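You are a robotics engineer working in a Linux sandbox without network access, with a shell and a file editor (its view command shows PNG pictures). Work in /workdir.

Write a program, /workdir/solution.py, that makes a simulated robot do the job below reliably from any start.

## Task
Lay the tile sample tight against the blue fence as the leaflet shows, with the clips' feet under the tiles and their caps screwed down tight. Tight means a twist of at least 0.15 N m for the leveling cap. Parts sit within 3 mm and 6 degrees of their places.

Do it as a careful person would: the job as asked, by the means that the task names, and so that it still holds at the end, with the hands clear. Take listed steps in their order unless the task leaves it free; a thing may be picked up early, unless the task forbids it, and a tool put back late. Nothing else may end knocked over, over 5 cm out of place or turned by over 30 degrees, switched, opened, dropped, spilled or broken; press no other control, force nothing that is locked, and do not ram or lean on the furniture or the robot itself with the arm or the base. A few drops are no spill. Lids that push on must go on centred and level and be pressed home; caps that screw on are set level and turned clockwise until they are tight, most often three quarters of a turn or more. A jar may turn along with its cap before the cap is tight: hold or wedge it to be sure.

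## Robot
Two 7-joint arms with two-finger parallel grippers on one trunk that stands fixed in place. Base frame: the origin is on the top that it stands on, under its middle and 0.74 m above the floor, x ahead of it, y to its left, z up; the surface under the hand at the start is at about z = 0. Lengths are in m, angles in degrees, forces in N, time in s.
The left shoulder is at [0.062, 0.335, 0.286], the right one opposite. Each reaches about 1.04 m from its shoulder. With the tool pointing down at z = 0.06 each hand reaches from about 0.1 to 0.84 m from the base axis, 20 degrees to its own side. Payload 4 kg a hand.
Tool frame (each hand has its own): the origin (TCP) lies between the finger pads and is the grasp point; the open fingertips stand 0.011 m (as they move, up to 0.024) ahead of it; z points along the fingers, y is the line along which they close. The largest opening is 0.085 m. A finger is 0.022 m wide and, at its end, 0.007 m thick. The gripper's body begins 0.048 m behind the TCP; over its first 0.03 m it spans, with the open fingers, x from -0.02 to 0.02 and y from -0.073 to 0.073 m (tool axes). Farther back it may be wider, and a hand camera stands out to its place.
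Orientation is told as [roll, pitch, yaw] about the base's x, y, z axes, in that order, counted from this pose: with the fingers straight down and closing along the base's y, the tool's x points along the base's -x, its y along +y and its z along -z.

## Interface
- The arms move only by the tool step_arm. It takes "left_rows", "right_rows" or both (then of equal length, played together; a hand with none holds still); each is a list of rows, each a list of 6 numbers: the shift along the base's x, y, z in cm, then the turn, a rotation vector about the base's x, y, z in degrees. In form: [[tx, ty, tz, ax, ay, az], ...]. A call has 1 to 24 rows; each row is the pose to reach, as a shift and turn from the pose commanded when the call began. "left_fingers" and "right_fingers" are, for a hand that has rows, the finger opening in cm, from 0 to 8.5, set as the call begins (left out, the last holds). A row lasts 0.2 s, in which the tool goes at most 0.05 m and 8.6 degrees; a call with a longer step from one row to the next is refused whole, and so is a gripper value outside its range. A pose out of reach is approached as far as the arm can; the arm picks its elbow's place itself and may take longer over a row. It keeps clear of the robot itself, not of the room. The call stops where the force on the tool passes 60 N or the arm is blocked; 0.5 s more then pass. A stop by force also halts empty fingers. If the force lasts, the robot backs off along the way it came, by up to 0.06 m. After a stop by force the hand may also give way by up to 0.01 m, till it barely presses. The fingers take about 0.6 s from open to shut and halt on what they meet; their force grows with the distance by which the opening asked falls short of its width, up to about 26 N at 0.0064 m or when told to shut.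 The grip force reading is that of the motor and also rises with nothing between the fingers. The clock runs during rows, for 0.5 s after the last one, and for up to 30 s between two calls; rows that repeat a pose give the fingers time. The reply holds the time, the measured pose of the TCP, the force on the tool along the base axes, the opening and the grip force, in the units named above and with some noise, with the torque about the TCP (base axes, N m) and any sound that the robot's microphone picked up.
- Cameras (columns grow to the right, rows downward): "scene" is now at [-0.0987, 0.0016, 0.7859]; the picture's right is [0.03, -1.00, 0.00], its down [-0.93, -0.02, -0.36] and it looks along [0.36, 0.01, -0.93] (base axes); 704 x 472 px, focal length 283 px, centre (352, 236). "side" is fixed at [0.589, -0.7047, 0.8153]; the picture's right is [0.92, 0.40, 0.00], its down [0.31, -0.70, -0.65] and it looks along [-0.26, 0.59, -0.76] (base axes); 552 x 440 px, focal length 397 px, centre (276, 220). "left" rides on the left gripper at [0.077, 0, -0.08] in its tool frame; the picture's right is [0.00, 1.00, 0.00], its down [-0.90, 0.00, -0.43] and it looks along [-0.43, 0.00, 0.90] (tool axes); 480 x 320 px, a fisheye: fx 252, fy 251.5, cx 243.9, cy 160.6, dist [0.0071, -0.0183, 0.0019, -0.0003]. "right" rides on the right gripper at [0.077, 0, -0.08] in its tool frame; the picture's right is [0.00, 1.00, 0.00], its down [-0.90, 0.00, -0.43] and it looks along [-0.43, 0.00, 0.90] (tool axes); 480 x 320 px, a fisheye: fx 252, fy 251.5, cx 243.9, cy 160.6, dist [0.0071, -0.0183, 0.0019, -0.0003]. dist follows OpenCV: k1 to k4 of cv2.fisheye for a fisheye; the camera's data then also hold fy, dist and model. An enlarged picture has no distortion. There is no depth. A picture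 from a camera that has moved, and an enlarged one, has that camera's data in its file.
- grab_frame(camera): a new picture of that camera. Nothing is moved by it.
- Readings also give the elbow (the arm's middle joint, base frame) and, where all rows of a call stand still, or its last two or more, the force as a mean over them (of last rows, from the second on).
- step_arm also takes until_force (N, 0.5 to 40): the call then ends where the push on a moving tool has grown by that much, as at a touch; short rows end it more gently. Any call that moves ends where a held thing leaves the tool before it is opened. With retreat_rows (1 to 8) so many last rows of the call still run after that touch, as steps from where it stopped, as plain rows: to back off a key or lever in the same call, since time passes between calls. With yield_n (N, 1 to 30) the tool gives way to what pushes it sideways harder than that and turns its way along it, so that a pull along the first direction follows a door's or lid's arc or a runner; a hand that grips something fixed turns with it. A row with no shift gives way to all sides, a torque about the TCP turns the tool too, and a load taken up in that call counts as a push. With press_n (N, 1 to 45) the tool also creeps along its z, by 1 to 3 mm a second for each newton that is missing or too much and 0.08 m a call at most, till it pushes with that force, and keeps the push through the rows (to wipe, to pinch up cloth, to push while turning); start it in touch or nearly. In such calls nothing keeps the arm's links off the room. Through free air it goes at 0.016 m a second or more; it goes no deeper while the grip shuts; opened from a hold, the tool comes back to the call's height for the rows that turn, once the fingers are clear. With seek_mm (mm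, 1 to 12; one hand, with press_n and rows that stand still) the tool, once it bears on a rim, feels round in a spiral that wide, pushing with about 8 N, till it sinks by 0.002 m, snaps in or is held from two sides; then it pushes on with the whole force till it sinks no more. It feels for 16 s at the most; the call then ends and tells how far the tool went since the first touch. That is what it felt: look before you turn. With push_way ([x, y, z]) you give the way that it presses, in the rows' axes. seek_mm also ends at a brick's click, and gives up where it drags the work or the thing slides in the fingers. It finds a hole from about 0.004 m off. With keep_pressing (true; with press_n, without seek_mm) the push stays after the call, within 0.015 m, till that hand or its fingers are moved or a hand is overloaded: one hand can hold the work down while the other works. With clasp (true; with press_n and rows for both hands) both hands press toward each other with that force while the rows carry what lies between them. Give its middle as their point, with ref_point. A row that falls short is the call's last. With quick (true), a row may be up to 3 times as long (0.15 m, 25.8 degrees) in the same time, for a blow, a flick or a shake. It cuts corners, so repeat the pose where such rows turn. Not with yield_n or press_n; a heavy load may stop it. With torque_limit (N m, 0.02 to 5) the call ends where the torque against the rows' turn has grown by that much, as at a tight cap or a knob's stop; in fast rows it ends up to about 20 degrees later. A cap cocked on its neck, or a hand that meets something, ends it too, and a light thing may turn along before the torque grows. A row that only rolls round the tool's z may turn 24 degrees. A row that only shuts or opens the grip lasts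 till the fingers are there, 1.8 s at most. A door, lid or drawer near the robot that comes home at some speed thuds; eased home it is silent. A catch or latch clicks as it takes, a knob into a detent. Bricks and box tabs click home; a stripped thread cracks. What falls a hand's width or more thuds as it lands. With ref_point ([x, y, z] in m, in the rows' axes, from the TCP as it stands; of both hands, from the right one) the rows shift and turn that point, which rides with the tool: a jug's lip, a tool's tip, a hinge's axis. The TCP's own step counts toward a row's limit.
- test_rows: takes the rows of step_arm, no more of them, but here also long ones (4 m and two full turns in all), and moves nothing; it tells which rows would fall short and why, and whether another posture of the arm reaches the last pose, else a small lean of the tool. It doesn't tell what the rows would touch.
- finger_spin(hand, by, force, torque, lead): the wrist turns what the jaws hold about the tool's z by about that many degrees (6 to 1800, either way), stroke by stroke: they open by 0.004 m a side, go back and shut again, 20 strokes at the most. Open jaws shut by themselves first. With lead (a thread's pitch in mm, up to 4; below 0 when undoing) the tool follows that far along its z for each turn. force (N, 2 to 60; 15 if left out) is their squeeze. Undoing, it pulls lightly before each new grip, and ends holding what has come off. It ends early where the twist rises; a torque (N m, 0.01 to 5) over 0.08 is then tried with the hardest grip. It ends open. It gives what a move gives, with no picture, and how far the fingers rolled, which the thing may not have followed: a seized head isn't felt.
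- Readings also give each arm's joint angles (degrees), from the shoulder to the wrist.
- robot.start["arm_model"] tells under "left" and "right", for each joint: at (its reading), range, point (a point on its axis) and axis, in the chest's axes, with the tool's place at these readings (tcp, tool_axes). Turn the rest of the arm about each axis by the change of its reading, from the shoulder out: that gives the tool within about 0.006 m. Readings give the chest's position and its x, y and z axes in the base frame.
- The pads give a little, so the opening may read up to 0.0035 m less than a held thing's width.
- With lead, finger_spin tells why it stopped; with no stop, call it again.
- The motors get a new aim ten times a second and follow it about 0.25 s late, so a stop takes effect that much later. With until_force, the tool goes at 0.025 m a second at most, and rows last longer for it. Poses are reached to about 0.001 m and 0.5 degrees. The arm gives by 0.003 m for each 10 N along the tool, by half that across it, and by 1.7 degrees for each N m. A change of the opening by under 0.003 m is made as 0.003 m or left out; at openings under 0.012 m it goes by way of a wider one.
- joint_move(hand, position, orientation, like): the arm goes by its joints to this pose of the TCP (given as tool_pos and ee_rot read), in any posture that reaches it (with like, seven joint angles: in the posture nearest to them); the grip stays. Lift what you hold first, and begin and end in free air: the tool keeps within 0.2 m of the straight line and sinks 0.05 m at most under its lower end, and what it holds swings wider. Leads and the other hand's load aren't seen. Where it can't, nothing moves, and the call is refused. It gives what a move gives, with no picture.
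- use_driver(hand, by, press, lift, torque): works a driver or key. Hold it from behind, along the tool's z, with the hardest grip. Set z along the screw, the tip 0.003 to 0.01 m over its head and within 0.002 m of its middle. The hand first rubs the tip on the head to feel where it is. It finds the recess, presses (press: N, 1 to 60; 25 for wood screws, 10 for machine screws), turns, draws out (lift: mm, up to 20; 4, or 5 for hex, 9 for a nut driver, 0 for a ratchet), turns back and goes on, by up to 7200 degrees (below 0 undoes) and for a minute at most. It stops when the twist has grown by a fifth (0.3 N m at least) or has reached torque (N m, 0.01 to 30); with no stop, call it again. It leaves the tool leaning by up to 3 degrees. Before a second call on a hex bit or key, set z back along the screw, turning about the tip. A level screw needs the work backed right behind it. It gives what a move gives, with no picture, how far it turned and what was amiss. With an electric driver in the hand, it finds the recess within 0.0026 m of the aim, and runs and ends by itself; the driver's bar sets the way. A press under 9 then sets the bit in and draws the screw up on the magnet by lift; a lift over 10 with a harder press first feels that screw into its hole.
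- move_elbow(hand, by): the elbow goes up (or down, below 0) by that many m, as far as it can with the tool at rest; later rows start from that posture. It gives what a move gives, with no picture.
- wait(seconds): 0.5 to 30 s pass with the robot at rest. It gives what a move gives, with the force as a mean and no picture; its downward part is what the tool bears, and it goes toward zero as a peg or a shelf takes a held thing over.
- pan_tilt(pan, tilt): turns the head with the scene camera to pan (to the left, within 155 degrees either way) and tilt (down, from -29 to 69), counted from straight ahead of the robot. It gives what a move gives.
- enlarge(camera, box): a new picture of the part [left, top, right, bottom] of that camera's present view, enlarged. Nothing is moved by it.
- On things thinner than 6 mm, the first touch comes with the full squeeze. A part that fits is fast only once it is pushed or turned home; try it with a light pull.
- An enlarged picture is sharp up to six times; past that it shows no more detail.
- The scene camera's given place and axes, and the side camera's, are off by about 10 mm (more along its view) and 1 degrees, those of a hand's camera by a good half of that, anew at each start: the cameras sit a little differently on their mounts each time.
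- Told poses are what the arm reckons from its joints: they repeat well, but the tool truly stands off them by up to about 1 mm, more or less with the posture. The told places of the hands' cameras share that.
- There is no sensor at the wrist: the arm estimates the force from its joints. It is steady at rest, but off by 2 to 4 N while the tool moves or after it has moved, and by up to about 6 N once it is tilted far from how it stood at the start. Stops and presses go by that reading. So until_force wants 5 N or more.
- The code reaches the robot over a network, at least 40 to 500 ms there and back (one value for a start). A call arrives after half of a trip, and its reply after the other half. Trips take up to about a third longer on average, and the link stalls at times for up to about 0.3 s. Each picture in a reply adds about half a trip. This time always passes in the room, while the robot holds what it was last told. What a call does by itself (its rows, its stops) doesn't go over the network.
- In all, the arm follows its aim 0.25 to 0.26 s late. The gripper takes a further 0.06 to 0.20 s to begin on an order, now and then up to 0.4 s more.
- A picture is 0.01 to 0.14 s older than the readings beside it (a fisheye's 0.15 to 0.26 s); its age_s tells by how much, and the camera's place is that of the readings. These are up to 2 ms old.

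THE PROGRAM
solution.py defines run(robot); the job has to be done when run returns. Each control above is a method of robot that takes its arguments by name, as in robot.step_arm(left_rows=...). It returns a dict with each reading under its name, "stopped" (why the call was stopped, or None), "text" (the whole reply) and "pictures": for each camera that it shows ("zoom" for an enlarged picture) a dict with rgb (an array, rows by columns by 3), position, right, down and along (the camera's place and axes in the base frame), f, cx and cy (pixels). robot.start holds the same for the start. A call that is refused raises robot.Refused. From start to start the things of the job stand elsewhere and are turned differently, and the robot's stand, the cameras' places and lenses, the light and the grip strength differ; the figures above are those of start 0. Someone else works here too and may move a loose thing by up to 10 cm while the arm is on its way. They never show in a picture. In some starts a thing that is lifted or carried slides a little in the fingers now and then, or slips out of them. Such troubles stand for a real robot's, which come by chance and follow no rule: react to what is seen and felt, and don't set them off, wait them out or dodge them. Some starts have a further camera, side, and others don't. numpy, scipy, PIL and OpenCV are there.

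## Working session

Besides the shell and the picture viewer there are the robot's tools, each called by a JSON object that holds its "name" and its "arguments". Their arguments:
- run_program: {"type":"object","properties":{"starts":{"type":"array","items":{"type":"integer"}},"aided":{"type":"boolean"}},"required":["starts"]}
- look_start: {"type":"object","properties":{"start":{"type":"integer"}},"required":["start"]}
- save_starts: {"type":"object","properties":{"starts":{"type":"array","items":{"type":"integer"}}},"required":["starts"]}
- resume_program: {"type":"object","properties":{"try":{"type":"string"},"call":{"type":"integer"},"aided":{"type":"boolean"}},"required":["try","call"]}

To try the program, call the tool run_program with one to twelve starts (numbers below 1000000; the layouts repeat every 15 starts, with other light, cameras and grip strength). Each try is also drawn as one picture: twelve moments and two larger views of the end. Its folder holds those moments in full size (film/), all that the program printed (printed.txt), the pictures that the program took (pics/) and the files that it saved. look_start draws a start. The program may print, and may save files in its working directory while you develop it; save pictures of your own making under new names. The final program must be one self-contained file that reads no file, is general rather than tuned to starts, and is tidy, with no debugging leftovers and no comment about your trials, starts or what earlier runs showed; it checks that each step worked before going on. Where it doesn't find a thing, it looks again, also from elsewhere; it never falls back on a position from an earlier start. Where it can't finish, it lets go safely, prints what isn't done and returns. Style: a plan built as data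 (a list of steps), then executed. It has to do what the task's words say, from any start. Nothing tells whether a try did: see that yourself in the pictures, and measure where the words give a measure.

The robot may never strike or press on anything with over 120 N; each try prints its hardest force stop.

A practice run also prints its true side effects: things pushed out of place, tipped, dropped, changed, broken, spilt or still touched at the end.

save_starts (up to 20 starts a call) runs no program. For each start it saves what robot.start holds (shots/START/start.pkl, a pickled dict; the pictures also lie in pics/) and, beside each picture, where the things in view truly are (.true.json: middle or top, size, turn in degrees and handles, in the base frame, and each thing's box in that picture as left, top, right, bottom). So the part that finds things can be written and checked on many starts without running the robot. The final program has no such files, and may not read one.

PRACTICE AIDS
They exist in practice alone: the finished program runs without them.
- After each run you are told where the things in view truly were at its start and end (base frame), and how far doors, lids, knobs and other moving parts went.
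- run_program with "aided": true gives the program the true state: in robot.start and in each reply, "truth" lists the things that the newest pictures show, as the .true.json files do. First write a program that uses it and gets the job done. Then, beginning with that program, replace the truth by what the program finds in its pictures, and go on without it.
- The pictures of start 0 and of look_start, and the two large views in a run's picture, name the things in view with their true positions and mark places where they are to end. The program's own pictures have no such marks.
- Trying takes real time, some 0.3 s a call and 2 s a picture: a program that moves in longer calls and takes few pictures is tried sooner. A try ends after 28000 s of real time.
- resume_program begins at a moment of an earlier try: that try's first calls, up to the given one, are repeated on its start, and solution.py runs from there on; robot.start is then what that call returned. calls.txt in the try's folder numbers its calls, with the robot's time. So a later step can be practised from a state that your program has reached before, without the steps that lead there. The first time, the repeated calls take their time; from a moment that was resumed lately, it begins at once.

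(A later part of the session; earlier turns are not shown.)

```bash
cd /workdir && cat src/10_geometry.py && cat src/40_arm.py
```

```text
"""Lays the tile sample of the leaflet against the blue fence and screws the leveling caps tight.

Lengths are in metres, angles in degrees, and poses are 4 x 4 matrices in the robot's base frame.
The board's own frame has its origin on the table under the fence's inner corner, x pointing out
from the back fence and y along it. A part's frame has its origin in the middle of its underside.
"""
import collections
import contextlib
import copy
import functools
import itertools
from dataclasses import dataclass, replace

import cv2
import numpy as np
from scipy.optimize import least_squares
from scipy.spatial import cKDTree
from scipy.spatial.transform import Rotation


class Trouble(Exception):
    """A step can't be done."""


# ---------------------------------------------------------------------------------------- poses

def shift(x=0.0, y=0.0, z=0.0):
    pose = np.eye(4)
    pose[:3, 3] = x, y, z
    return pose


def turn(x=0.0, y=0.0, z=0.0):
    """The turn by a rotation vector."""
    pose = np.eye(4)
    pose[:3, :3] = Rotation.from_rotvec([x, y, z], degrees=True).as_matrix()
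    return pose


def turn_vector(pose):
    return Rotation.from_matrix(pose[:3, :3]).as_rotvec(degrees=True)


def flat(x, y, z=0.0, yaw=0.0):
    return shift(x, y, z) @ turn(z=yaw)


def placed(pose, position):
    """The same orientation at another position."""
    pose = pose.copy()
    pose[:3, 3] = position
    return pose


def apply(pose, points):
    return np.asarray(points, float) @ pose[:3, :3].T + pose[:3, 3]


def heading(pose):
    return np.degrees(np.arctan2(pose[1, 0], pose[0, 0]))


def lean(pose):
    """How far the pose's z axis is from the plumb line."""
    return np.degrees(np.arccos(min(1.0, abs(pose[2, 2]))))


def tipping(pose):
    """The level rotation vector that tips the plumb line onto the pose's z axis."""
    axis = np.cross([0, 0, 1], pose[:3, 2])
    return axis / max(np.linalg.norm(axis), 1e-9) * lean(pose)


def wrap(angle, period=360.0):
    return (angle + period / 2) % period - period / 2


def aligned(pose, period, yaw=0.0):
    """The pose turned by whole periods till its heading is nearest to `yaw`."""
    return pose @ turn(z=yaw - heading(pose) + wrap(heading(pose) - yaw, period))


def apart(a, b):
    """Distance of two poses seen from above."""
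    return np.linalg.norm(a[:2, 3] - b[:2, 3])


inv = np.linalg.inv
UP = np.array([0.0, 0.0, 1.0])
DOWN = np.diag([-1.0, 1.0, -1.0, 1.0])      # the tool pointing down, closing along y


# --------------------------------------------------------------------------------------- shapes

def box(xs, ys, zs):
    return np.array(list(itertools.product(xs, ys, zs)), float)


def corners(bounds):
    return box(*np.transpose(bounds))


def lathe(*rings, sides=24):
    """The corners of a round body, from (radius, height) pairs."""
    a = np.arange(sides) * 2 * np.pi / sides
    return np.vstack([np.c_[r * np.cos(a), r * np.sin(a), np.full(sides, z)] for r, z in rings])


def spread(low, high, step):
    return np.linspace(low, high, int(np.ceil((high - low) / step - 1e-6)) + 1)


def filled(xs, ys, zs, step):
    """Points that fill a box."""
    return box(*(spread(low, high, step) for low, high in (xs, ys, zs)))


def post(radius, low, high, step):
    """Points on an upright cylinder."""
    sides = max(8, int(2 * np.pi * radius / step))
    return lathe(*((radius, z) for z in spread(low, high, step)), sides=sides)


@dataclass(eq=False)
class Kind:
    """What the parts of one kind have in common."""
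    name: str
    colour: str
    size: tuple             # extent along its x, y and z
    pieces: list            # convex bodies whose outline shows in its colour
    cloud: np.ndarray       # points on it, to keep the hand clear of it
    width: float            # what the fingers read when they hold it
    opening: float          # how far the fingers open to take it
    grip_height: float      # where the middle of the pads should lie
    collar: float           # the fingertips stay above this height
    period: float           # the turn about z after which it looks the same
    veiled: tuple = ()      # (low corner, high corner) of a region that other things hide

    @property
    def is_tile(self):
        return self.name.endswith("tile")

    @property
    def middle(self):
        return np.array([0.0, 0.0, self.size[2] / 2])

    @property
    def bounds(self):
        x, y, z = self.size
        return np.array([[-x / 2, -y / 2, 0.0], [x / 2, y / 2, z]])

    @property
    def hull(self):
        return corners(self.bounds) if self.is_tile else np.vstack(self.pieces)

    def grounded(self, pose):
        """The pose at the height where the part just touches the table."""
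        return shift(z=-apply(pose, self.hull)[:, 2].min()) @ pose


def tile_kind(colour, length, glazed):
    xs, ys = (-0.025, 0.025), (-length / 2, length / 2)
    glaze = box((-0.0249, 0.0249), (-glazed / 2, glazed / 2), [0.010])
    return Kind(colour + " tile", colour, (0.05, length, 0.010), [glaze],
                filled(xs, ys, (0.002, 0.010), 0.009), 0.0496, 0.068, 0.005, 0.0015, 180)


GREEN = tile_kind("green", 0.125, 0.122)        # spacer lugs stand out at its ends
CREAM = tile_kind("cream", 0.250, 0.2496)
CLIP = Kind("clip", "yellow", (0.036, 0.022, 0.046),
            [box((-0.0178, 0.0178), (-0.0109, 0.0109), (0.0, 0.0023)),
             box((-0.001, 0.001), (-0.009, 0.009), (0.002, 0.014)),
             lathe((0.005, 0.014), (0.005, 0.043), (0.0035, 0.046))],
            np.vstack([filled((-0.018, 0.018), (-0.011, 0.011), (0.002, 0.002), 0.008),
                       post(0.005, 0.008, 0.046, 0.007)]),
            0.0097, 0.034, 0.036, 0.016, 180)
CAP = Kind("cap", "red", (0.036, 0.036, 0.028),
           [lathe((0.018, 0.0), (0.018, 0.0035), (0.013, 0.008)),
            lathe((0.0127, 0.007), (0.0127, 0.027), (0.0118, 0.028))],
           np.vstack([post(0.018, 0.004, 0.004, 0.007), post(0.0135, 0.007, 0.028, 0.007)]),
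           0.0263, 0.048, 0.022, 0.0105, 15)
KINDS = (GREEN, CREAM, CLIP, CAP)

# What shows of a clip between two tiles, and of one with a tile on one side only.
STEM = replace(CLIP, pieces=CLIP.pieces[2:], veiled=((-1, -1, -1), (1, 1, 0.016)))
HALF_CLIP = replace(CLIP, pieces=[box((0.0, 0.0178), (-0.0109, 0.0109), (0.0, 0.0023)), CLIP.pieces[2]],
                    veiled=((-1, -1, -1), (0.009, 1, 0.016)))


@dataclass(eq=False)
class Part:
    kind: Kind
    pose: np.ndarray
    drift: np.ndarray = None        # its velocity, if it is still rolling or creeping on
    time: float = 0.0               # the moment at which it then has this pose

    def advance(self, time):
        """Moves the pose on, or back, to that moment."""
        if self.drift is not None:
            self.pose, self.time = shift(*self.drift * (time - self.time)) @ self.pose, time

    @property
    def middle(self):
        return apply(self.pose, self.kind.middle)

    @property
    def cloud(self):
        return apply(self.pose, self.kind.cloud)

    @property
    def bodies(self):
        """Convex bodies that cover it."""
        kind = self.kind
        return [apply(self.pose, b[::max(1, len(b) // 24)]) for b in ([kind.hull] if kind.is_tile else kind.pieces)]

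    def coincides(self, other):
        """Whether the two would fill much the same space."""
        return (cKDTree(other.cloud).query(self.cloud)[0] < 0.0066).mean() > 0.75

    @property
    def stands(self):
        """Whether it stands upright on the table itself."""
        return self.pose[2, 2] > 0.9999 and abs(self.pose[2, 3]) < 0.0001


# The board, in its own frame.
BED_TOP, RIB_TOP, FENCE_TOP, TILE_TOP = 0.012, 0.0155, 0.0223, 0.0255
BED = ((-0.020, 0.200), (-0.020, 0.275))
FENCES = [((-0.020, 0.0), (-0.020, 0.275)), ((0.0, 0.200), (-0.020, 0.0))]
SCREWS = np.array([[-0.010, 0.245, FENCE_TOP], [-0.010, 0.025, FENCE_TOP],
                   [0.0375, -0.010, FENCE_TOP], [0.1775, -0.010, FENCE_TOP]])
BOARD_MIDDLE = np.array([0.090, 0.1275, RIB_TOP])


@dataclass(frozen=True)
class Place:
    """Where a part belongs, in the board's frame."""
    kind: Kind
    x: float
    y: float
    z: float

    @property
    def pose(self):
        return shift(self.x, self.y, self.z)


# The sample as the leaflet shows it, in the order of laying.
ROWS, JOINTS, CHANNELS = (0.025, 0.077, 0.129), (0.051, 0.103), (0.0625, 0.1875)
FIRST_ROW, LAST_ROW = ([Place(GREEN, x, y, RIB_TOP) for y in CHANNELS] for x in ROWS[::2])
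MIDDLE_ROW = [Place(CREAM, ROWS[1], 0.125, RIB_TOP)]
FIRST_CLIPS, LAST_CLIPS = ([Place(CLIP, x, y, BED_TOP) for y in CHANNELS] for x in JOINTS)
CAPS = [Place(CAP, x, y, TILE_TOP) for x in JOINTS for y in CHANNELS]
PLACES = FIRST_ROW + FIRST_CLIPS + MIDDLE_ROW + LAST_CLIPS + LAST_ROW + CAPS
NEEDED = collections.Counter(place.kind for place in PLACES)
THREAD_START = 0.035        # the height of a cap's underside where its thread takes
PITCH = 0.0025

# The leaflet, in a frame under the middle of its lower edge, with x pointing out from its face.
LEAFLET_WIDTH, LEAFLET_HEIGHT, LEAFLET_LEAN, LEAFLET_DEPTH = 0.42, 0.265, 0.137, 0.193
LEAFLET_HULL = np.vstack([box((0.0, -LEAFLET_DEPTH), (-0.21, 0.21), [0.0]),
                          box([-LEAFLET_LEAN], (-0.21, 0.21), [LEAFLET_HEIGHT])])


def fingertip(gap):
    """How far the fingertips stand ahead of the tool's origin at this opening."""
    return np.interp(gap, [0.0, 0.012, 0.030, 0.050, 0.070, 0.085],
                     [0.0240, 0.0242, 0.0236, 0.0208, 0.0162, 0.0110])


def hand_boxes(gap):
    """The hand in its tool frame, as (low corner, high corner) pairs.

    The fingers and the palm, which the hand's camera sees, come first."""
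    h, t = gap / 2, fingertip(gap)
    finger = [((-0.011, h, t - 0.038), (0.011, h + 0.007, t)),
              ((-0.008, h, t - 0.033), (0.008, h + 0.014, t - 0.007)),
              ((-0.014, h, t - 0.045), (0.014, h + 0.024, t - 0.032)),
              ((-0.019, h, t - 0.058), (0.019, h + 0.032, t - 0.044)),
              ((-0.019, min(h, 0.02), -0.100), (0.019, 0.066 + 0.2 * h, t - 0.060))]
    mirrored = [((low[0], -high[1], low[2]), (high[0], -low[1], high[2])) for low, high in finger]
    body = [((-0.020, -0.040, -0.080), (0.020, 0.040, -0.049)),
            ((-0.038, -0.040, -0.130), (0.038, 0.040, -0.070)),
            ((-0.055, -0.020, -0.122), (0.097, 0.020, -0.080)),
            ((-0.045, -0.047, -0.172), (0.080, 0.047, -0.128))]
    return np.array(finger + mirrored + body)


BOXES_IN_SIGHT = 11


# ----------------------------------------------------------------------------------------- arms

class Setback(Exception):
    """Something went otherwise than planned; the step can be tried again."""


class Askew(Setback):
    """The part has slid in the hand."""


class Arm:
    """One arm with its hand and camera."""

    def __init__(self, robot, side):
        self.robot, self.side = robot, side
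        self.note(robot.start)
        self.aim = self.pose                    # the pose last commanded
        self.lens = robot.start["pictures"][side]
        self.camera = inv(self.pose) @ View.told_pose(self.lens)
        self.mount = np.eye(4)                  # the camera's error of mounting
        self.table_colour = USUAL_TABLE_COLOUR
        self.board = None                       # the board's pose as this arm reckons it
        self.load = None
        self.dropped = None                     # a part that slipped out, about where it did
        self.parked = False
        self.way_out = UP                       # how the hand leaves the spot where it is

    def note(self, reply):
        pose = shift(*reply[self.side + "_tool_pos"])
        pose[:3, :3] = Rotation.from_euler("xyz", reply[self.side + "_ee_rot"], degrees=True).as_matrix()
        self.pose = pose @ DOWN
        self.time = reply["time_s"]
        self.gap = reply[self.side + "_finger_gap"]
        self.twist = reply[self.side + "_torque"][2]
        self.joints = np.array(reply[self.side + "_joint angles"])
        self.elbow = np.array(reply[self.side + "_elbow"])

    def held(self):
        return Part(self.load.kind, self.pose @ inv(self.load.grip))

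    def rows(self, poses, base):
        rows, last = [], np.zeros(3)
        for pose in poses:
            about = turn_vector(pose @ inv(base))
            other_way = about * (1 - 360 / max(np.linalg.norm(about), 1e-9))
            last = min(about, other_way, key=lambda v: np.linalg.norm(v - last))
            rows.append(np.r_[100 * (pose - base)[:3, 3], last].round(4).tolist())
        return {self.side + "_rows": rows}

    def play(self, poses, base, gap=None, **options):
        """Goes through the poses, taking `base` for the present one. True if a limit in the options ends it."""
        if gap is not None:
            options[self.side + "_fingers"] = round(100 * gap, 2)
        self.parked = False
        for first in range(0, len(poses), 24):
            reply = self.robot.step_arm(**self.rows(poses[first:first + 24], base), **options)
            self.note(reply)
            base = self.aim = poses[first:first + 24][-1]
            stopped = reply["stopped"] or ""
            if stopped:
                self.aim = self.pose
            if self.load and ("left the tool" in stopped or self.gap < 0.7 * self.load.width):
                self.dropped, self.load = self.held(), None
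                raise Setback(f"the {self.dropped.kind.name} slipped out of the fingers")
            if "asked" in stopped:
                return True
            if stopped:
                raise Setback(f"the {self.side} arm {stopped}")
        return False

    def follow(self, path, gap=None):
        """Moves through free air and comes to rest."""
        # The joints stick a little, so only half of a small gap between aim and pose is to be trusted.
        near = np.linalg.norm((self.aim - self.pose)[:3, 3]) < 0.0015
        halfway = straight(self.pose, self.aim, angle=180, least=2)[0]
        self.play(path + path[-1:], halfway if near else self.pose, gap)
        miss = inv(path[-1]) @ self.pose
        if np.linalg.norm(miss[:3, 3]) > 0.004 or np.linalg.norm(turn_vector(miss)) > 2.5:
            self.aim = self.pose
            raise Setback(f"the {self.side} arm fell short of its pose")

    def glide(self, goal, gap=None, step=0.03):
        self.follow(straight(self.pose, goal, step), gap)

    def settle(self, goal):
        """Moves to a pose close by, and once more if it misses it by much."""
        self.glide(goal, step=0.015)
        if apart(self.pose, goal) > 0.0008:
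            self.glide(goal)

    def bear(self, way, step=0.002, **options):
        """Shifts the tool from its commanded pose, as it must while it touches something."""
        return self.play(straight(self.aim, shift(*way) @ self.aim, step), self.aim, **options)

    def lower(self, depth, force=6.0):
        """Sinks by `depth`, against its way out, or till it meets something. Returns how far it stopped short."""
        bottom, way = self.pose[2, 3] - depth, self.way_out / self.way_out[2]
        for _ in range(4):
            before = self.pose[2, 3]
            if not self.bear(way * (bottom - before), 0.004, until_force=force):
                break
            if before - self.pose[2, 3] < 0.0015 or self.pose[2, 3] - bottom < 0.0025:
                break
            self.bear(way * 0.0008)       # the force reading wanders, so a touch has to repeat
        return self.pose[2, 3] - bottom

    def fingers(self, gap):
        self.play([self.aim], self.aim, gap)

    def wait_till(self, time):
        while time - self.time > 0.6:
            self.note(self.robot.wait(seconds=min(30.0, time - self.time)))

    def release(self, gap):
        self.load = None
        self.fingers(gap)

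    def rise(self, height=CRUISE):
        goal = raised(self.pose, height, self.gap, self.load, self.way_out)
        if goal[2, 3] > self.pose[2, 3] + 0.001:
            self.glide(goal, step=0.02)
        self.way_out = UP

    def can_follow(self, path):
        picked = np.unique(np.linspace(0, len(path) - 1, 24).round().astype(int))
        reply = self.robot.test_rows(**self.rows([path[i] for i in picked], self.pose))
        return "every row is in reach" in reply["text"]

    def mend_posture(self):
        """Brings the elbow back up if it has wandered aside."""
        if Posture(self.side, self.pose).elbows[0, 2] - self.elbow[2] > 0.02:
            self.note(self.robot.move_elbow(hand=self.side, by=0.2))
            self.aim = self.pose

    def is_twisted(self):
        """Whether the joints hold the tool in another way than the paths are planned for."""
        return abs(self.joints[2]) > 95 or abs(self.joints[4]) > 150 or self.joints[5] < -15 or self.joints[1] < -8

    def withdraw(self, goal):
        """Goes to a pose high above everything, and gets the joints as the paths are planned for."""
        self.rise(ABOVE_ALL)
        paths = [sweep(self.side, self.pose, goal, turns, 0, ABOVE_ALL, extremes(self.gap)) for turns in (0, 1, -1)]
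        for path in [] if self.is_twisted() else paths:
            posture = Posture(self.side, path[min(4, len(path) - 1):])
            if posture.is_smooth() and abs(posture.joints[0, 6] - self.joints[6]) < 100 and self.can_follow(path):
                return self.follow(path)
        self.rise(ABOVE_ALL + 0.09)
        high = shift(z=0.08) @ goal
        angles = Rotation.from_matrix((high @ DOWN)[:3, :3]).as_euler("xyz", degrees=True)
        self.note(self.robot.joint_move(hand=self.side, position=high[:3, 3].tolist(), orientation=angles.tolist(),
                                        like=Posture(self.side, high).joints[0].tolist()))
        self.aim = self.pose
        self.glide(goal)

    def picture(self, around=None, half=None):
        """A picture of the hand's camera: plain, or enlarged to `half` pixels round a point."""
        def as_view(picture):
            return View(picture, self.pose, self.pose @ self.camera, self.time).correct(self.mount)

        if half is None:
            reply = self.robot.grab_frame(camera=self.side)
        else:
            reply = self.robot.enlarge(camera=self.side, box=as_view(self.lens).frame(around, half))
        self.time = reply.get("time_s", self.time)
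        view = as_view(reply["pictures"][self.side if half is None else "zoom"])
        view.set_table_colour(self.table_colour)
        return view.hide([apply(self.pose, corners(b)) for b in hand_boxes(self.gap)[:BOXES_IN_SIGHT]])

    def close_view(self, part):
        """A picture that shows a part near the fingers as large as it can."""
        if part.kind is GREEN:
            return self.picture()
        return self.picture(part.middle, 240 if part.kind is CREAM else 105)
```

```bash
cd /workdir && cat src/50_bench.py
```

```text
# ---------------------------------------------------------------------------- the robot's bench

# A point of the board to look at, the tool's height and the angle of the last joint.
CALIBRATION_VIEWS = [*(((0.05, 0.08, 0), 0.22, roll) for roll in (-110, 0, 110)),
                     ((-0.01, 0.245, 0), 0.095, 110), ((0.014, 0.008, 0), 0.095, 110),
                     ((0.014, 0.008, 0), 0.095, -50), ((0.1775, -0.01, 0), 0.095, -110)]


def on_board(board, points, margin=0.0):
    """Whether any of the points is over the bed."""
    low, high = np.transpose(BED)
    points = apply(inv(board), points)[..., :2]
    return ((points > low - margin) & (points < high + margin)).all(-1).any()


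def offsets(place, pose):
    """How far each corner of a part in this pose is out from its place, along x and along y."""
    ends = corners(place.kind.bounds) * place.kind.is_tile
    return (apply(aligned(pose, 180), ends) - apply(place.pose, ends))[:, :2]


def as_laid(place, pose):
    """The pose set level, if a part in it only needs pushing or screwing to be at this place; else None."""
    kind, middle = place.kind, apply(pose, place.kind.middle)
    z = middle[2] - kind.middle[2]
    level = flat(*middle[:2], z if kind is CAP else place.z, wrap(heading(pose), kind.period))
    low, high = offsets(place, level).min(0), offsets(place, level).max(0)
    if kind is CAP:
        fits = np.hypot(*high) < 0.004 and z < THREAD_START + 0.004
    elif kind is CLIP:
        fits = -0.003 < high[0] < 0.035 and abs(high[1]) < 0.003 and abs(z - place.z) < 0.002
    else:
        fits = low.min() > -0.0025 and high[0] < 0.07 and high[1] < 0.15 and abs(z - place.z) < 0.0022
    return level if fits and abs(heading(level)) < (12 if kind is CLIP else 25) and pose[2, 2] > 0.99 else None


class Bench:
    """What the robot knows of its table, and how it looks at it and gets about over it."""

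    def __init__(self, robot):
        self.robot = robot
        self.arms = [Arm(robot, side) for side in SIDES]
        self.board = None
        self.leaflet = self.table = None        # in the board's frame
        self.loose = []                         # the parts that are yet to be laid
        self.laid = {}                          # place -> its part's pose in the board's frame
        self.missing = []                       # parts to look for, in the poses last known

    def parts(self, board):
        return self.loose + [Part(place.kind, board @ pose) for place, pose in self.laid.items()]

    def count(self, kind):
        return sum(part.kind is kind for part in self.parts(self.board))

    def next_place(self, kind):
        return min((place for place in PLACES if place.kind is kind), key=lambda place: place in self.laid)

    def lose(self, thing, complaint):
        """Gives up what is known of a loose part, or of the part at a place. Returns the setback to raise."""
        if thing in self.laid:
            thing = Part(thing.kind, self.board @ self.laid.pop(thing))
        self.loose = [part for part in self.loose if part is not thing]
        self.missing.append(thing)
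        return Setback(f"the {thing.kind.name} {complaint}")

    # Getting about

    def outline_of_table(self):
        return apply(self.board, self.table)[:, :2]

    def obstacles(self, arm, without=()):
        board = self.board if arm.board is None else arm.board
        clouds = [part.cloud for part in self.loose if part not in without]
        clouds += [apply(board @ pose, place.kind.cloud) for place, pose in self.laid.items() if place not in without]
        return Obstacles(arm.side, board, board @ self.leaflet, self.outline_of_table(), clouds)

    def effort(self, arm, poses):
        """A measure of how far and how awkward each pose is for this arm."""
        poses = np.reshape(poses, (-1, 4, 4))
        posture = Posture(arm.side, poses)
        swap = any(not other.parked for other in self.arms if other is not arm)
        across = np.maximum(0, -SIDES[arm.side] * poses[:, 1, 3] - 0.08)
        return (posture.strain + np.linalg.norm(poses[:, :3, 3] - arm.pose[:3, 3], axis=1)
                + abs(posture.joints[:, 6] - arm.joints[6]) / 400 + 0.5 * swap + 5 * across)

    def by_ease(self, options):
        """Sorts (drawback, arm, pose, ...) options, drops those out of reach, and leaves off the drawback."""
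        costs = np.array([option[0] for option in options], float)
        for arm in self.arms:
            own = [i for i, option in enumerate(options) if option[1] is arm]
            if own:
                costs[own] += self.effort(arm, [options[i][2] for i in own])
        return [options[i][1:] for i in np.argsort(costs)[:np.isfinite(costs).sum()]]

    def route(self, arm, goal, gap):
        """A free path that the arm can follow, or None."""
        arm.mend_posture()
        paths = routes(self.obstacles(arm), arm.pose, goal, gap, arm.load)
        return next(filter(arm.can_follow, itertools.islice(paths, 6)), None)

    def travel(self, arm, goal, gap=None):
        """Takes a hand to a pose through free air, with the other one out of the way."""
        for other in self.arms:
            if other is not arm:
                self.park(other)
        if gap is not None and abs(gap - arm.gap) > 0.003:
            arm.rise()
        path = self.route(arm, goal, max(arm.gap, gap or 0))
        if path is None and not arm.parked and not arm.load:
            self.park(arm)
            path = self.route(arm, goal, max(arm.gap, gap or 0))
        if path is None:
            raise Setback(f"the {arm.side} hand has no free way")
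        arm.follow(path, gap)

    def park(self, arm):
        """Takes a hand out of the way of the other one and of the head's view."""
        if not arm.parked:
            goal = parking_pose(arm.side)
            path = self.route(arm, goal, arm.gap) if self.leaflet is not None else None
            if path:
                arm.follow(path)
            else:
                arm.withdraw(goal)
            if arm.is_twisted():
                arm.withdraw(goal)
            arm.mend_posture()
            arm.parked = True

    # Looking

    def view_point(self, point, height, arms=None, yaws=range(0, 360, 20), roll=None, unlike=()):
        """Brings a hand's camera to where it has a good view of the point. Returns the arm."""
        options = []
        for arm in arms or self.arms:
            stands = list(itertools.product(yaws, (0.2, 0.45, -0.1), (0, 0.4, -0.4, 0.8, -0.8), (1, 1.5)))
            poses = [flat(*point[:2], height * up, yaw) @ shift(back * height, aside * height) @ DOWN
                     for yaw, back, aside, up in stands]
            _, back, aside, up = np.transpose(stands)
            drawbacks = 2 * abs(back - 0.2) + 2 * abs(aside) + up
            if roll is not None:
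                drawbacks += abs(Posture(arm.side, poses).joints[:, 6] - roll) / 60
            for view in unlike:
                distances = np.linalg.norm((poses @ arm.camera)[:, :2, 3] - view.origin[:2], axis=1)
                drawbacks += 4 * ramp(-distances, -0.16, 0.0)
            options += [(drawback, arm, pose) for drawback, pose in zip(drawbacks, poses)]
        obstacles = functools.cache(self.obstacles)
        for arm, pose in self.by_ease(options):
            if obstacles(arm).room([pose], WIDE_OPEN) > 0.012:
                self.travel(arm, pose, WIDE_OPEN)
                return arm
        raise Setback("no hand can look there")

    def overview(self, pan=0):
        """A picture of the whole table from the head, set right by the board's screws."""
        for arm in self.arms:
            self.park(arm)
        self.robot.pan_tilt(pan=pan, tilt=68)
        view = View(self.robot.grab_frame(camera="scene")["pictures"]["scene"], np.eye(4))
        known = any(arm.board is not None for arm in self.arms)
        board = self.board if known else find_board(view)
        if board is None:
            raise Setback("the blue fence is not in sight")
        middle = apply(board, BOARD_MIDDLE)
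        frame = view.frame(middle, 0.24 * view.focal[0] / np.linalg.norm(middle - view.origin))
        close = View(self.robot.enlarge(camera="scene", box=frame)["pictures"]["zoom"], np.eye(4))
        close.set_table_colour(view.set_table_colour(table_colour([view], board)))
        screws = find_screws(close, board)
        if len(screws) < 3:
            raise Setback("the screws of the fence are not in sight")
        mount, self.board, _ = solve_mount([(close, screws)], board, view.origin, known)
        view.correct(mount)
        hull = find_table(view, self.board)
        self.table = apply(inv(self.board), np.c_[hull, np.zeros(len(hull))])
        self.leaflet = inv(self.board) @ find_leaflet(view, self.board)
        return view

    def calibrate(self, arm):
        """Learns how a hand's camera truly sits, and where the board is, from views of the screws."""
        board, views = self.board, []
        for spot, height, roll in CALIBRATION_VIEWS:
            self.view_point(apply(board, spot), height, [arm], roll=roll)
            views.append(arm.picture())
            if height > 0.15:
                arm.table_colour = table_colour(views, board)
            for view in views:
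                view.set_table_colour(arm.table_colour)
            sightings = [(view, find_screws(view, board)) for view in views]
            if sum(len(found) for _, found in sightings) >= 6:
                arm.mount, board, miss = solve_mount(sightings, self.board, arm.camera[:3, 3])
        if sum(bool(found) for _, found in sightings) < len(views) - 2 or miss > 0.001:
            raise Setback(f"the {arm.side} camera doesn't show the fence's screws well")
        self.board = arm.board = board

    def note_parts(self, view, middle, half):
        """Brings the list of standing parts up to date with a picture. Returns those that it shows."""
        view.hide([apply(self.board @ self.leaflet, LEAFLET_HULL)], grow=3)
        standing = [part for part in self.loose if part.stands]
        view = view.without(part for part in self.loose if not part.stands)
        seen = []
        for found in find_parts(view, middle, half, standing):
            if on_board(self.board, found.cloud, -0.008) or within(self.outline_of_table(), found.middle) < 0:
                continue
            same = [part for part in standing if part.kind is found.kind and part not in seen
                    and apart(part.pose, found.pose) < 0.9 * min(part.kind.size[:2])]
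            part = min(same, key=lambda p: apart(p.pose, found.pose), default=found)
            part.pose = aligned(found.pose, part.kind.period, heading(part.pose))
            seen.append(part)
        self.loose = seen + [part for part in self.loose if part not in seen and not is_gone(view, part)]
        return seen

    def look(self, arm, part):
        """Looks at the parts round a standing one. Returns those that show."""
        view = arm.picture(part.middle, 240) if part.kind is CREAM else arm.picture()
        return self.note_parts(view, part.middle, 0.2)

    def strange_spots(self, view, kind):
        """Where a picture shows a kind's colour that none of the known parts accounts for, the largest first."""
        view = view.without(part for part in self.parts(self.board) if part.kind is kind)
        spots = sorted(colour_spots(view, kind, 0.020), key=lambda spot: -spot[1])
        return [point for point, area in spots if 0.15 < area / np.prod(kind.size[:2]) < 4
                and within(self.outline_of_table(), point) > 0]

    def study(self, arm, kind, point):
        """A picture of a spot, without the things that could hide a part of this kind there, or be taken for it."""
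        view = arm.picture() if kind.is_tile else arm.picture(point, 105)
        view.hide([apply(self.board @ self.leaflet, LEAFLET_HULL)])
        if kind.is_tile:
            return self.hide_laid(view, arm, [CLIP, CAP])
        return view.without(part for part in self.parts(arm.board) if not part.kind.is_tile)

    def note_drifting(self, arm, view, kind, point):
        """Notes a clip or cap that lies on its side in this picture and is still on the move. True if there is one."""
        first = find_lying(view, kind, point)
        before = Part(kind, first.pose)
        if first.agreement < 0.55 or colour_share(view, before) < 0.8 or on_board(self.board, before.cloud, -0.004):
            return False
        arm.wait_till(view.time + 3.0)
        later = self.study(arm, kind, point)
        after = Part(kind, fit([later], kind, first.pose, doubt=0.010).pose)
        way = after.middle - before.middle
        if np.linalg.norm(way) > 0.0012:
            self.loose.append(Part(kind, after.pose, way / (later.time - view.time), later.time))
        return np.linalg.norm(way) > 0.0012

    def examine(self, kind, point):
        """Looks at a spot from three sides, and notes the part that lies there, however it does."""
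        arms, views = self.arms, []
        for _ in range(3):
            arms = [self.view_point(point, 0.14 if kind.is_tile else 0.11, arms, unlike=views)]
            views.append(self.study(arms[0], kind, point))
            if len(views) == 1 and not kind.is_tile and self.note_drifting(arms[0], views[0], kind, point):
                return
        result = locate(views, kind, point, [part for part in self.parts(arms[0].board) if part.kind is kind])
        if result.agreement < 0.55 or result.in_sight < 0.25:
            return
        free = [place for place in PLACES if place not in self.laid]
        for place in (p for p in free if p.kind is kind and (p is free[0] or kind is CAP)):
            pose = as_laid(place, inv(arms[0].board) @ result.pose)
            if pose is not None:
                self.laid[place] = pose
                return
        part = Part(kind, result.pose)
        if part.pose[2, 2] > 0.99 and part.middle[2] < kind.middle[2] + 0.0025:
            part.pose = fit(views, kind, flat(*part.middle[:2], 0, heading(part.pose)), doubt=0.003).pose
        self.loose.append(part)

    def take_stock(self, point):
        """Finds out anew how the parts round a point lie."""
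        def in_plain_sight(part):
            return (np.linalg.norm(part.middle - point) < 0.12
                    and view.read(view.clear, view.project(part.cloud)).mean() > 0.8)

        view = self.view_point(point, 0.19).picture()
        known = list(self.loose)
        seen = self.note_parts(view, point, 0.25)
        self.loose = [part for part in self.loose if part in known and (part in seen or not in_plain_sight(part))]
        for kind in KINDS:
            for spot in self.strange_spots(view, kind):
                if (np.linalg.norm(spot - point) < 0.22 and (self.count(kind) < NEEDED[kind] or not kind.is_tile)
                        and any(np.linalg.norm(spot - s) < 0.01 for s in self.strange_spots(view, kind))):
                    self.examine(kind, spot)

    def search(self, kind, wanted):
        """Looks till so many parts of a kind are known: from the head, then with the hands where the
        head sees that colour and where it sees least."""
        middle, patch = apply(self.board, BOARD_MIDDLE), filled((-0.07, 0.07), (-0.07, 0.07), (0, 0), 0.02)
        grid = [spot for spot in middle * [1, 1, 0] + filled((-0.6, 0.6), (-0.6, 0.6), (0, 0), 0.15)
                if within(self.outline_of_table(), spot) > 0.02 and apply(inv(self.board @ self.leaflet), spot)[0] > 0]
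        for blind_spots in (3, len(grid), 0):
            view = self.overview()
            self.note_parts(view, middle, 0.7)
            grid.sort(key=lambda spot: view.read(view.likeness("table"), view.project(spot + patch)).mean())
            for spot in self.strange_spots(view, kind)[:4] + grid[:blind_spots]:
                if self.count(kind) < wanted:
                    with contextlib.suppress(Setback):
                        self.take_stock(spot)
            if self.count(kind) >= wanted:
                return
        raise Trouble(f"no {kind.name} is to be found where a hand can take it")

    def find_missing(self):
        while self.missing:
            part = self.missing[-1]
            with contextlib.suppress(Setback):
                self.take_stock(part.middle * [1, 1, 0])
            if self.count(part.kind) < NEEDED[part.kind]:
                self.search(part.kind, NEEDED[part.kind])
            self.missing.pop()

    def hide_laid(self, view, arm, kinds):
        """Leaves the laid clips' stems or the laid caps out of a picture's measurements."""
        return view.hide([apply(arm.board @ pose, np.vstack(place.kind.pieces[-1 - (place.kind is CAP):])[::3])
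                          for place, pose in self.laid.items() if place.kind in kinds], grow=4)

    def measure(self, place, view, arm, model=None, freedoms=ON_A_LEVEL):
        """Updates a laid part's pose from a picture. False if it doesn't show there."""
        model = model or place.kind
        result = fit([view], model, arm.board @ self.laid[place], freedoms, doubt=0.005)
        if result.good:
            self.laid[place] = inv(arm.board) @ result.pose
        return result.good
```

```bash
cd /workdir && cat src/70_job.py src/80_run.py; cat dev/t66.py dev/cover.py
```

```text
# -------------------------------------------------------------------------------------- the job

GENTLE, FIRM = 0.0025, 0.013        # how far a push aims past the place of a loose and of a clamped tile
SEATED = 0.001                      # a tile counts as tight against the fence within this
JOINT_PLAY = 0.0003                 # and within this much more for each joint between
TOLERANCE = 0.0025
OVER_STEM = BED_TOP + CLIP.size[2] + 0.004 - THREAD_START       # a cap this far above its thread clears the stem
NEARLY_DOWN = TILE_TOP + 0.002      # caps are run down to here before any is tightened
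SNUG, TIGHT, SURELY_TIGHT = 0.10, 0.15, 0.25        # N m, as the arm feels them

# The shifts across its channel and the turns with which a clip is tried, with a new look at it before each round.
CHANNEL_SEARCH = [[(0, 0), (0.0008, 0), (-0.0008, 0)],
                  [(0, 0), (0.0006, 0), (-0.0006, 0), (0.0014, 0), (-0.0014, 0)],
                  [(0, 0), *itertools.product((0, 0.001, -0.001), (2, -2)), (0.002, 0), (-0.002, 0)]]


class Job(Handler):
    """The steps of the job. Each of them may be tried again after a setback."""

    def __init__(self, robot):
        super().__init__(robot)
        self.done = []          # the steps that are done and still hold

    def survey(self):
        for pan in (0, 25, -25):
            with contextlib.suppress(Setback):
                self.overview(pan)
                break
        else:
            raise Trouble("the board is not to be found")
        for arm in self.arms:
            if arm.board is None:
                self.calibrate(arm)
        self.note_parts(self.overview(pan), apply(self.board, BOARD_MIDDLE), 0.7)

    # Tiles

    def tiles(self):
        return [place for place in self.laid if place.kind.is_tile]

    def misfit(self, place):
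        """How far a laid part's farthest corner is out from its place, along x and along y."""
        return offsets(place, self.laid[place]).max(0)

    def lay_tile(self, place):
        if place not in self.laid:
            arm, landing = self.fetch(place)
            self.carry(arm, landing)
            if not self.obstacles(arm).can_descend(landing @ arm.load.grip, arm.gap, spare=-0.001):
                raise Askew(f"the {place.kind.name} has slid too far in the hand")
            if self.set_down(arm, landing, 0.014) > 0.004:
                raise Setback(f"the {place.kind.name} came to rest on something")
            arm.release(letting_go(place.kind))
            self.laid[place] = inv(arm.board) @ landing
            arm.rise()
        else:
            self.inspect_tiles([place])
        self.seat([place])

    def push(self, place, axis, overshoot):
        """Pushes a laid tile toward the back fence (axis 0) or the side fence (axis 1)."""
        now, gap = self.laid[place], PUSHING_GAPS[axis]
        edge = now[:3, 3].copy()
        edge[axis] = apply(now, corners(place.kind.bounds))[:, axis].max() + STAND_OFF
        distance = edge[axis] - place.pose[axis, 3] - place.kind.size[axis] / 2
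        options = [(drawback, arm, arm.board @ flat(*edge, 90 * axis) @ pose)
                   for arm in self.arms for pose, drawback in pushing_poses(gap)]
        obstacles = functools.cache(lambda arm: self.obstacles(arm, [place]))
        for arm, pose in self.by_ease(options):
            way = -arm.board[:3, axis]
            if all(obstacles(arm).can_descend(shift(*way * d) @ pose, gap) for d in (0, distance)):
                self.shove(arm, pose, gap, way, distance, overshoot, force=22 if overshoot < FIRM else 38)
                self.laid[place] = placed(turn(z=heading(now) - wrap(heading(now), 180)),
                                          np.where(np.arange(3) == axis, place.pose[:3, 3], now[:3, 3]))
                return
        raise Setback(f"no hand can push the {place.kind.name}")

    def inspect_tiles(self, places):
        middle = np.mean([self.laid[place][:3, 3] for place in places], axis=0)
        height = 0.10 if len(places) == 1 else 0.15
        for attempt in range(3):
            arm = self.view_point(apply(self.board, middle), height + 0.03 * attempt,
                                  yaws=heading(self.board) + np.array([0, 180]))
            view = arm.picture()
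            self.hide_laid(view, arm, [CLIP, CAP])
            places = [p for p in places if not self.measure(p, view, arm) or self.misfit(p).min() < -TOLERANCE]
            if not places:
                return
        raise self.lose(places[0], "doesn't show where it was laid")

    def seat(self, places, play=JOINT_PLAY):
        """Pushes tiles into the fence's corner till they lie tight. Their poses must be up to date."""
        for attempt in range(4):
            limit = SEATED + 0.0003 * attempt
            last_row = [tile for tile in self.tiles() if tile.x == max(t.x for t in self.tiles())]
            out = [place for place in places if self.misfit(place)[0] > limit + play * ROWS.index(place.x)]
            pushes = [(tile, 0) for tile in last_row if tile in out or any(p not in last_row for p in out)]
            for row in sorted({place.x for place in places if self.misfit(place)[1] > limit}):
                pushes.append((max((tile for tile in self.tiles() if tile.x == row), key=lambda t: t.y), 1))
            if not pushes:
                return
            clamped = any(place.kind is CAP for place in self.laid)
            for tile, axis in pushes:
                self.push(tile, axis, FIRM + 0.003 * attempt if clamped else GENTLE)
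            self.inspect_tiles(places)
        if any(self.misfit(place).max() > TOLERANCE for place in places):
            raise Setback("the tiles don't come to lie tight against the fence")

    def true_up(self, play=JOINT_PLAY):
        self.inspect_tiles(self.tiles())
        self.seat(self.tiles(), play)

    # Clips

    def set_clip(self, place):
        if any(tile.x > place.x and abs(tile.y - place.y) < tile.kind.size[1] / 2 for tile in self.tiles()):
            return      # tiles on both sides hold it in its place
        if place not in self.laid:
            self.slide_clip(self.stand_clip(place), place)
        for _ in range(3):
            arm, grip = self.inspect_clip(place)
            if self.misfit(place)[0] < 0.002:
                return
            arm.settle(shift(z=0.032) @ arm.board @ self.laid[place] @ grip)
            if arm.lower(0.032) > 0.004:
                raise Setback("the fingers came down on the clip")
            self.slide_clip(arm, place)
        raise Setback("the clip's foot doesn't go under the tile")

    def stand_clip(self, place):
        """Stands a clip in its channel, short of the tile. Returns the arm, whose open fingers are round it."""
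        arm, landing = self.fetch(place)
        for tries in CHANNEL_SEARCH:
            self.carry(arm, landing)
            for offset, yaw in tries:
                pose = shift(*arm.board[:3, 1] * offset) @ landing @ turn(z=yaw)
                if self.set_down(arm, pose, 0.007 if offset or yaw else 0.016) < 0.4 * (RIB_TOP - BED_TOP):
                    arm.bear([0, 0, 0.0005])
                    arm.release(letting_go(CLIP))       # so that it stands flat
                    self.laid[place] = shift(CLIP_RUN) @ place.pose
                    return arm
                arm.bear([0, 0, 0.004], 0.004)
            arm.rise()
        raise Setback("the clip's foot doesn't drop into its channel")

    def slide_clip(self, arm, place):
        arm.fingers(0)
        arm.bear(arm.board[:3, 0] * (0.0004 - self.misfit(place)[0]), 0.003, until_force=15)
        self.laid[place] = place.pose
        arm.fingers(letting_go(CLIP))
        arm.rise()

    def inspect_clip(self, place):
        """Measures how a clip stands in its channel, from where a hand could grip it. Returns arm and grip."""
        options = [(grip.drawback, arm, arm.board @ self.laid[place] @ grip.pose, grip.pose)
                   for arm in self.arms for grip in GRIPS[CLIP] if abs(grip.pose[1, 1]) > 0.99]
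        obstacles, gap = functools.cache(lambda arm: self.obstacles(arm, [place])), letting_go(CLIP)
        for arm, pose, grip in self.by_ease(options):
            if obstacles(arm).can_descend(pose, gap):
                self.travel(arm, raised(pose, CRUISE, gap), gap)
                view = arm.close_view(Part(CLIP, arm.board @ self.laid[place]))
                if not self.measure(place, view, arm, HALF_CLIP, np.diag([0.005, 0.005, 0, 0, 0, 2])):
                    raise self.lose(place, "doesn't stand where it was put")
                return arm, grip
        raise Setback("no hand can get at the clip")

    # Caps

    def put_on_cap(self, place):
        if place not in self.laid:
            self.start_cap(place)
        arm, grip = self.reach_cap(place)
        stops = 0       # the torque reading wanders, so a stop has to repeat
        for _ in range(10):
            arm.fingers(0)
            stops = stops + 1 if self.screw(arm, place, STROKE, 22.0, torque_limit=0.35) else 0
            arm.fingers(letting_go(CAP))
            if stops > 1 or self.laid[place][2, 3] < NEARLY_DOWN:
                break
            self.wind_back(arm, place, grip)
        arm.rise()
        if self.inspect_cap(arm, place) > NEARLY_DOWN + TOLERANCE:
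            raise Setback("the cap doesn't go down its stem")

    def start_cap(self, place):
        """Sets a cap level on its stem and gives it a first turn."""
        clip = Place(CLIP, place.x, place.y, BED_TOP)
        arm, landing = self.fetch(place)
        for doubt in (0.001, 0.002):
            view = self.carry(arm, landing, aside=0.03)
            if not self.measure(clip, view, arm, STEM, ON_A_LEVEL[:2] / 5):
                raise Setback("the clip's stem doesn't show")
            landing = placed(landing, [*apply(arm.board, self.laid[clip][:3, 3])[:2], THREAD_START])
            arm.glide(raised(landing @ arm.load.grip, CRUISE, arm.gap, arm.load))
            if any(self.set_down(arm, shift(*offset) @ landing, OVER_STEM) < 0.005
                   for offset in [np.zeros(3), *lathe((doubt, 0.0), sides=5)]):
                break
            arm.rise()
        else:
            raise Setback("the cap doesn't go over the stem")
        self.laid[place], arm.load = inv(arm.board) @ landing, None
        self.screw(arm, place, STROKE, 22.0)
        arm.fingers(letting_go(CAP))
        arm.rise()

    def inspect_cap(self, arm, place):
        """Measures a cap on its stem with the hand that is over it. Returns the height of its underside."""
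        view = arm.close_view(Part(CAP, arm.board @ self.laid[place]))
        if not self.measure(place, view, arm, CAP, ANY_WAY[:3] / 2):
            raise self.lose(place, "doesn't show on its stem")
        return self.laid[place][2, 3]

    def reach_cap(self, place):
        """Brings open fingers round a cap on its stem, wound up for a stroke. Returns the arm and its grip."""
        options = []
        for arm in self.arms:
            poses = [arm.board @ self.laid[place] @ grip_pose(CAP, yaw, 0) for yaw in range(0, 360, 10)]
            options += [(strain, arm, pose) for pose, strain in zip(poses, stroke_strain(arm.side, poses))]
        arm, pose = next((o for o in self.by_ease(options) if self.can_screw(o[0], place, o[1])), (None, None))
        if arm is None:
            raise Trouble("no hand can turn the cap")
        grip = inv(arm.board @ self.laid[place]) @ pose
        self.travel(arm, raised(pose, CRUISE, letting_go(CAP)), letting_go(CAP))
        self.inspect_cap(arm, place)
        clearance = CAP.size[2] - CAP.collar + 0.005
        arm.settle(shift(z=clearance) @ arm.board @ self.laid[place] @ grip)
        if arm.lower(clearance) > 0.004:
            raise Setback("the fingers came down on the cap")
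        return arm, grip

    def screw(self, arm, place, angle, step, **limit):
        """Turns a gripped cap clockwise, following its thread. True if the limit ends the turn."""
        axis, before = apply(arm.board, self.laid[place][:3, 3]), arm.pose
        sink = (PITCH + 0.001) * angle / 360
        stopped = arm.play(circling(arm.aim, axis, -angle, step, sink), arm.aim, **limit)
        if before[2, 3] - arm.pose[2, 3] > 0.0003:      # the thread has taken
            height = max(TILE_TOP, self.laid[place][2, 3] - PITCH * turned(before, arm.pose) / 360)
            self.laid[place] = placed(self.laid[place], [*self.laid[place][:2, 3], height])
        return stopped

    def wind_back(self, arm, place, grip):
        """Turns the open hand back round a cap, to where a stroke begins."""
        home = arm.board @ self.laid[place] @ grip
        path = circling(home, apply(arm.board, self.laid[place][:3, 3]), -turned(home, arm.pose))
        arm.play(path[::-1] + [home, home], arm.aim)        # the cap may have drawn the hand off its aim

    def tighten(self, place):
        """Turns a cap till the twist that goes as the fingers open shows it to be tight."""
        self.true_up()
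        arm, grip = self.reach_cap(place)
        twists = [0.0] * 3
        for _ in range(70):
            rest = STROKE - turned(arm.board @ self.laid[place] @ grip, arm.pose)
            if rest < 30:
                self.wind_back(arm, place, grip)
                rest = STROKE
            arm.fingers(0)
            if twists[-1] < SNUG and twists[-2] < TIGHT:
                self.screw(arm, place, min(60.0, rest), 2.5, torque_limit=TIGHT)
            # A stop by torque lets the hand spring back, so the last turn is always a plain one.
            self.screw(arm, place, 2.0 if twists[-1] > SURELY_TIGHT else 3.0, 1.5)
            held = arm.twist
            arm.fingers(letting_go(CAP))
            twists.append(held - arm.twist)
            # Weak fingers slip round the cap before they reach the full margin.
            slipping = sum(twist > SNUG for twist in twists) > 18
            if min(twists[-3:]) > TIGHT and (np.mean(twists[-3:]) > SURELY_TIGHT or slipping):
                break
        else:
            raise Setback("the cap doesn't get tight")
        arm.rise()
        if self.inspect_cap(arm, place) > TILE_TOP + TOLERANCE:
            raise Setback("the cap is stuck short of the tiles")
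        print(f"Cap {CAPS.index(place) + 1} is down and holds a twist of {np.mean(twists[-3:]):.2f} N m.")

    def finish(self):
        """Closes the joints, which open a little as the clips turn with their caps."""
        self.true_up(play=0.0)
        for arm in self.arms:
            self.park(arm)

    # Setbacks

    def recover(self):
        """Leaves both hands empty and off the work, and puts right what has fallen."""
        self.let_go()
        if any(on_board(self.board, part.cloud, 0.1) for part in self.missing):
            safe = [None, *(place for place in self.laid if place.kind is CAP)]
            self.done = [step for step in self.done if step.place in safe]
        self.find_missing()
        self.tidy()

    def let_go(self):
        for arm in self.arms:
            if arm.dropped:
                self.missing.append(arm.dropped)
                arm.dropped = None
            arm.aim = arm.pose
            if arm.load:
                arm.rise()
                self.put_aside(arm)
            elif not arm.parked:
                arm.fingers(min(0.085, arm.gap + 0.01))
                arm.rise()


# ------------------------------------------------------------------------------------- the plan

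@dataclass(eq=False)
class Step:
    text: str
    action: object
    place: Place = None


def each(places, text, action):
    return [Step(text.format(n), action, place) for n, place in enumerate(places, 1)]


PLAN = [
    Step("look over the table", Job.survey),
    *each(FIRST_ROW, "lay green tile {} of the first row", Job.lay_tile),
    *each(FIRST_CLIPS, "slide clip {} under the first row", Job.set_clip),
    *each(MIDDLE_ROW, "lay the cream tile", Job.lay_tile),
    *each(LAST_CLIPS, "slide clip {} under the cream tile", Job.set_clip),
    *each(LAST_ROW, "lay green tile {} of the last row", Job.lay_tile),
    *each(CAPS, "put on cap {} and run it down", Job.put_on_cap),
    *each(CAPS, "screw cap {} tight", Job.tighten),
    Step("check the sample and clear the hands", Job.finish),
]
MOST_SETBACKS = 8       # in one step


def steps_left(job):
    return [step for step in PLAN if step not in job.done]


def carry_out(job, step):
    step.action(job, *[step.place] * (step.place is not None))
    job.done.append(step)


def work(job):
    """Does the steps in their order. After a setback it puts things right, which may undo earlier steps."""
    setbacks, upset = collections.Counter(), False
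    while steps_left(job):
        step = steps_left(job)[0]
        try:
            if upset:
                job.recover()
                upset = False
            else:
                carry_out(job, step)
        except (Setback, job.robot.Refused) as setback:
            print(f'Setback in "{step.text}": {setback}.')
            setbacks[step] += 1
            upset = True
            if setbacks[step] > MOST_SETBACKS:
                raise Trouble("it went wrong too often") from setback


def give_up(job, reason):
    """Says what isn't done, and leaves the hands empty and out of the way."""
    print(f"Giving up: {reason}.")
    print("Not done: " + "; ".join(step.text for step in steps_left(job)) + ".")
        job.let_go()
    for arm in job.arms:
            if arm.load:
                arm.lower(arm.held().cloud[:, 2].min())
                arm.release(min(0.085, arm.gap + 0.01))
            job.park(arm)


def run(robot):
    job = Job(robot)
    try:
        work(job)
    except Exception as reason:
        give_up(job, reason)
    else:
        print("The sample is laid and its caps are tight.")
from state import *
import time,sol
for path in ('runs/055_start66/state_801.pkl','runs/055_start69/state_412.pkl'):
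    j=load_state(path)
    p=next(p for p in j.loose if not p.stands)
    print(p.kind.name,p.middle.round(3),'axis',p.pose[:3,2].round(2),'x',p.pose[:3,0].round(2),'in leaflet frame',apply(inv(j.board@j.leaflet),p.middle).round(3),(inv(j.board@j.leaflet)@p.pose)[:3,2].round(2), 'min x',apply(inv(j.board@j.leaflet),p.cloud)[:,0].min())
    grips=grips_on(p); res=[]
    for arm in j.arms:
        ob=j.obstacles(arm,[p])
        for g in grips:
            pose=p.pose@g.pose; P=Posture(arm.side,pose)
            if P.possible.all():
                path=[pose]+straight(pose,raised(pose,HOVER,g.opening),.012)
                res.append((round(ob.room(path,g.opening,wanted=-1)*1000,1),arm.side,round(lean(pose)),g.width,round(g.opening,3),round(g.drawback,1),bool(Posture(arm.side,path).possible.all())))
    print(len(grips),len(res),sorted(res,reverse=True)[:6])
# share of lying small parts, near obstacles, that have a grasp
from state import *
import time
j=load_state(sys.argv[1]); j.loose=[p for p in j.loose if p.stands]
R=np.random.default_rng(1); t=time.time(); ob=j.obstacles(j.arms[0]); low=ob.points[:,2]<.03
tree=cKDTree(ob.points[low,:2])
for kind in (CLIP,CAP):
    n=bad=0; out=[]
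    while n<int(sys.argv[2]):
        side=min((kind.grounded(turn(*np.eye(3)[ax]*a)@shift(*-kind.middle)) for ax in [R.integers(2)] for a in range(90,115)),key=lambda p:apply(p,kind.middle)[2])
        q=Part(kind,flat(*apply(j.board,[R.uniform(-.14,.36),R.uniform(-.12,.38),0])[:2],0,R.uniform(0,360))@side)
        d,i=tree.query(q.cloud[:,:2]); d=d-np.where(ob.margins[low][i]>.04,.045,0)
        lf=apply(inv(j.board@j.leaflet),q.cloud)
        if on_board(j.board,q.cloud) or ((lf[:,0]<0)&(abs(lf[:,1])<.21)).any() or np.linalg.norm(q.cloud[:,:2],axis=1).min()<.05: continue
        edge=on_board(j.board,q.cloud,.006)
        if not (edge or .002<d.min()<.012) or d.min()<.002: continue
        n+=1; j.loose.append(q)
        if j.choose([q]) is None: out.append((apply(inv(j.board),q.middle)[:2]*100).round().astype(int).tolist())
        j.loose.remove(q)
    print(kind.name,n,'bad',len(out),out,round(time.time()-t),flush=True)
```

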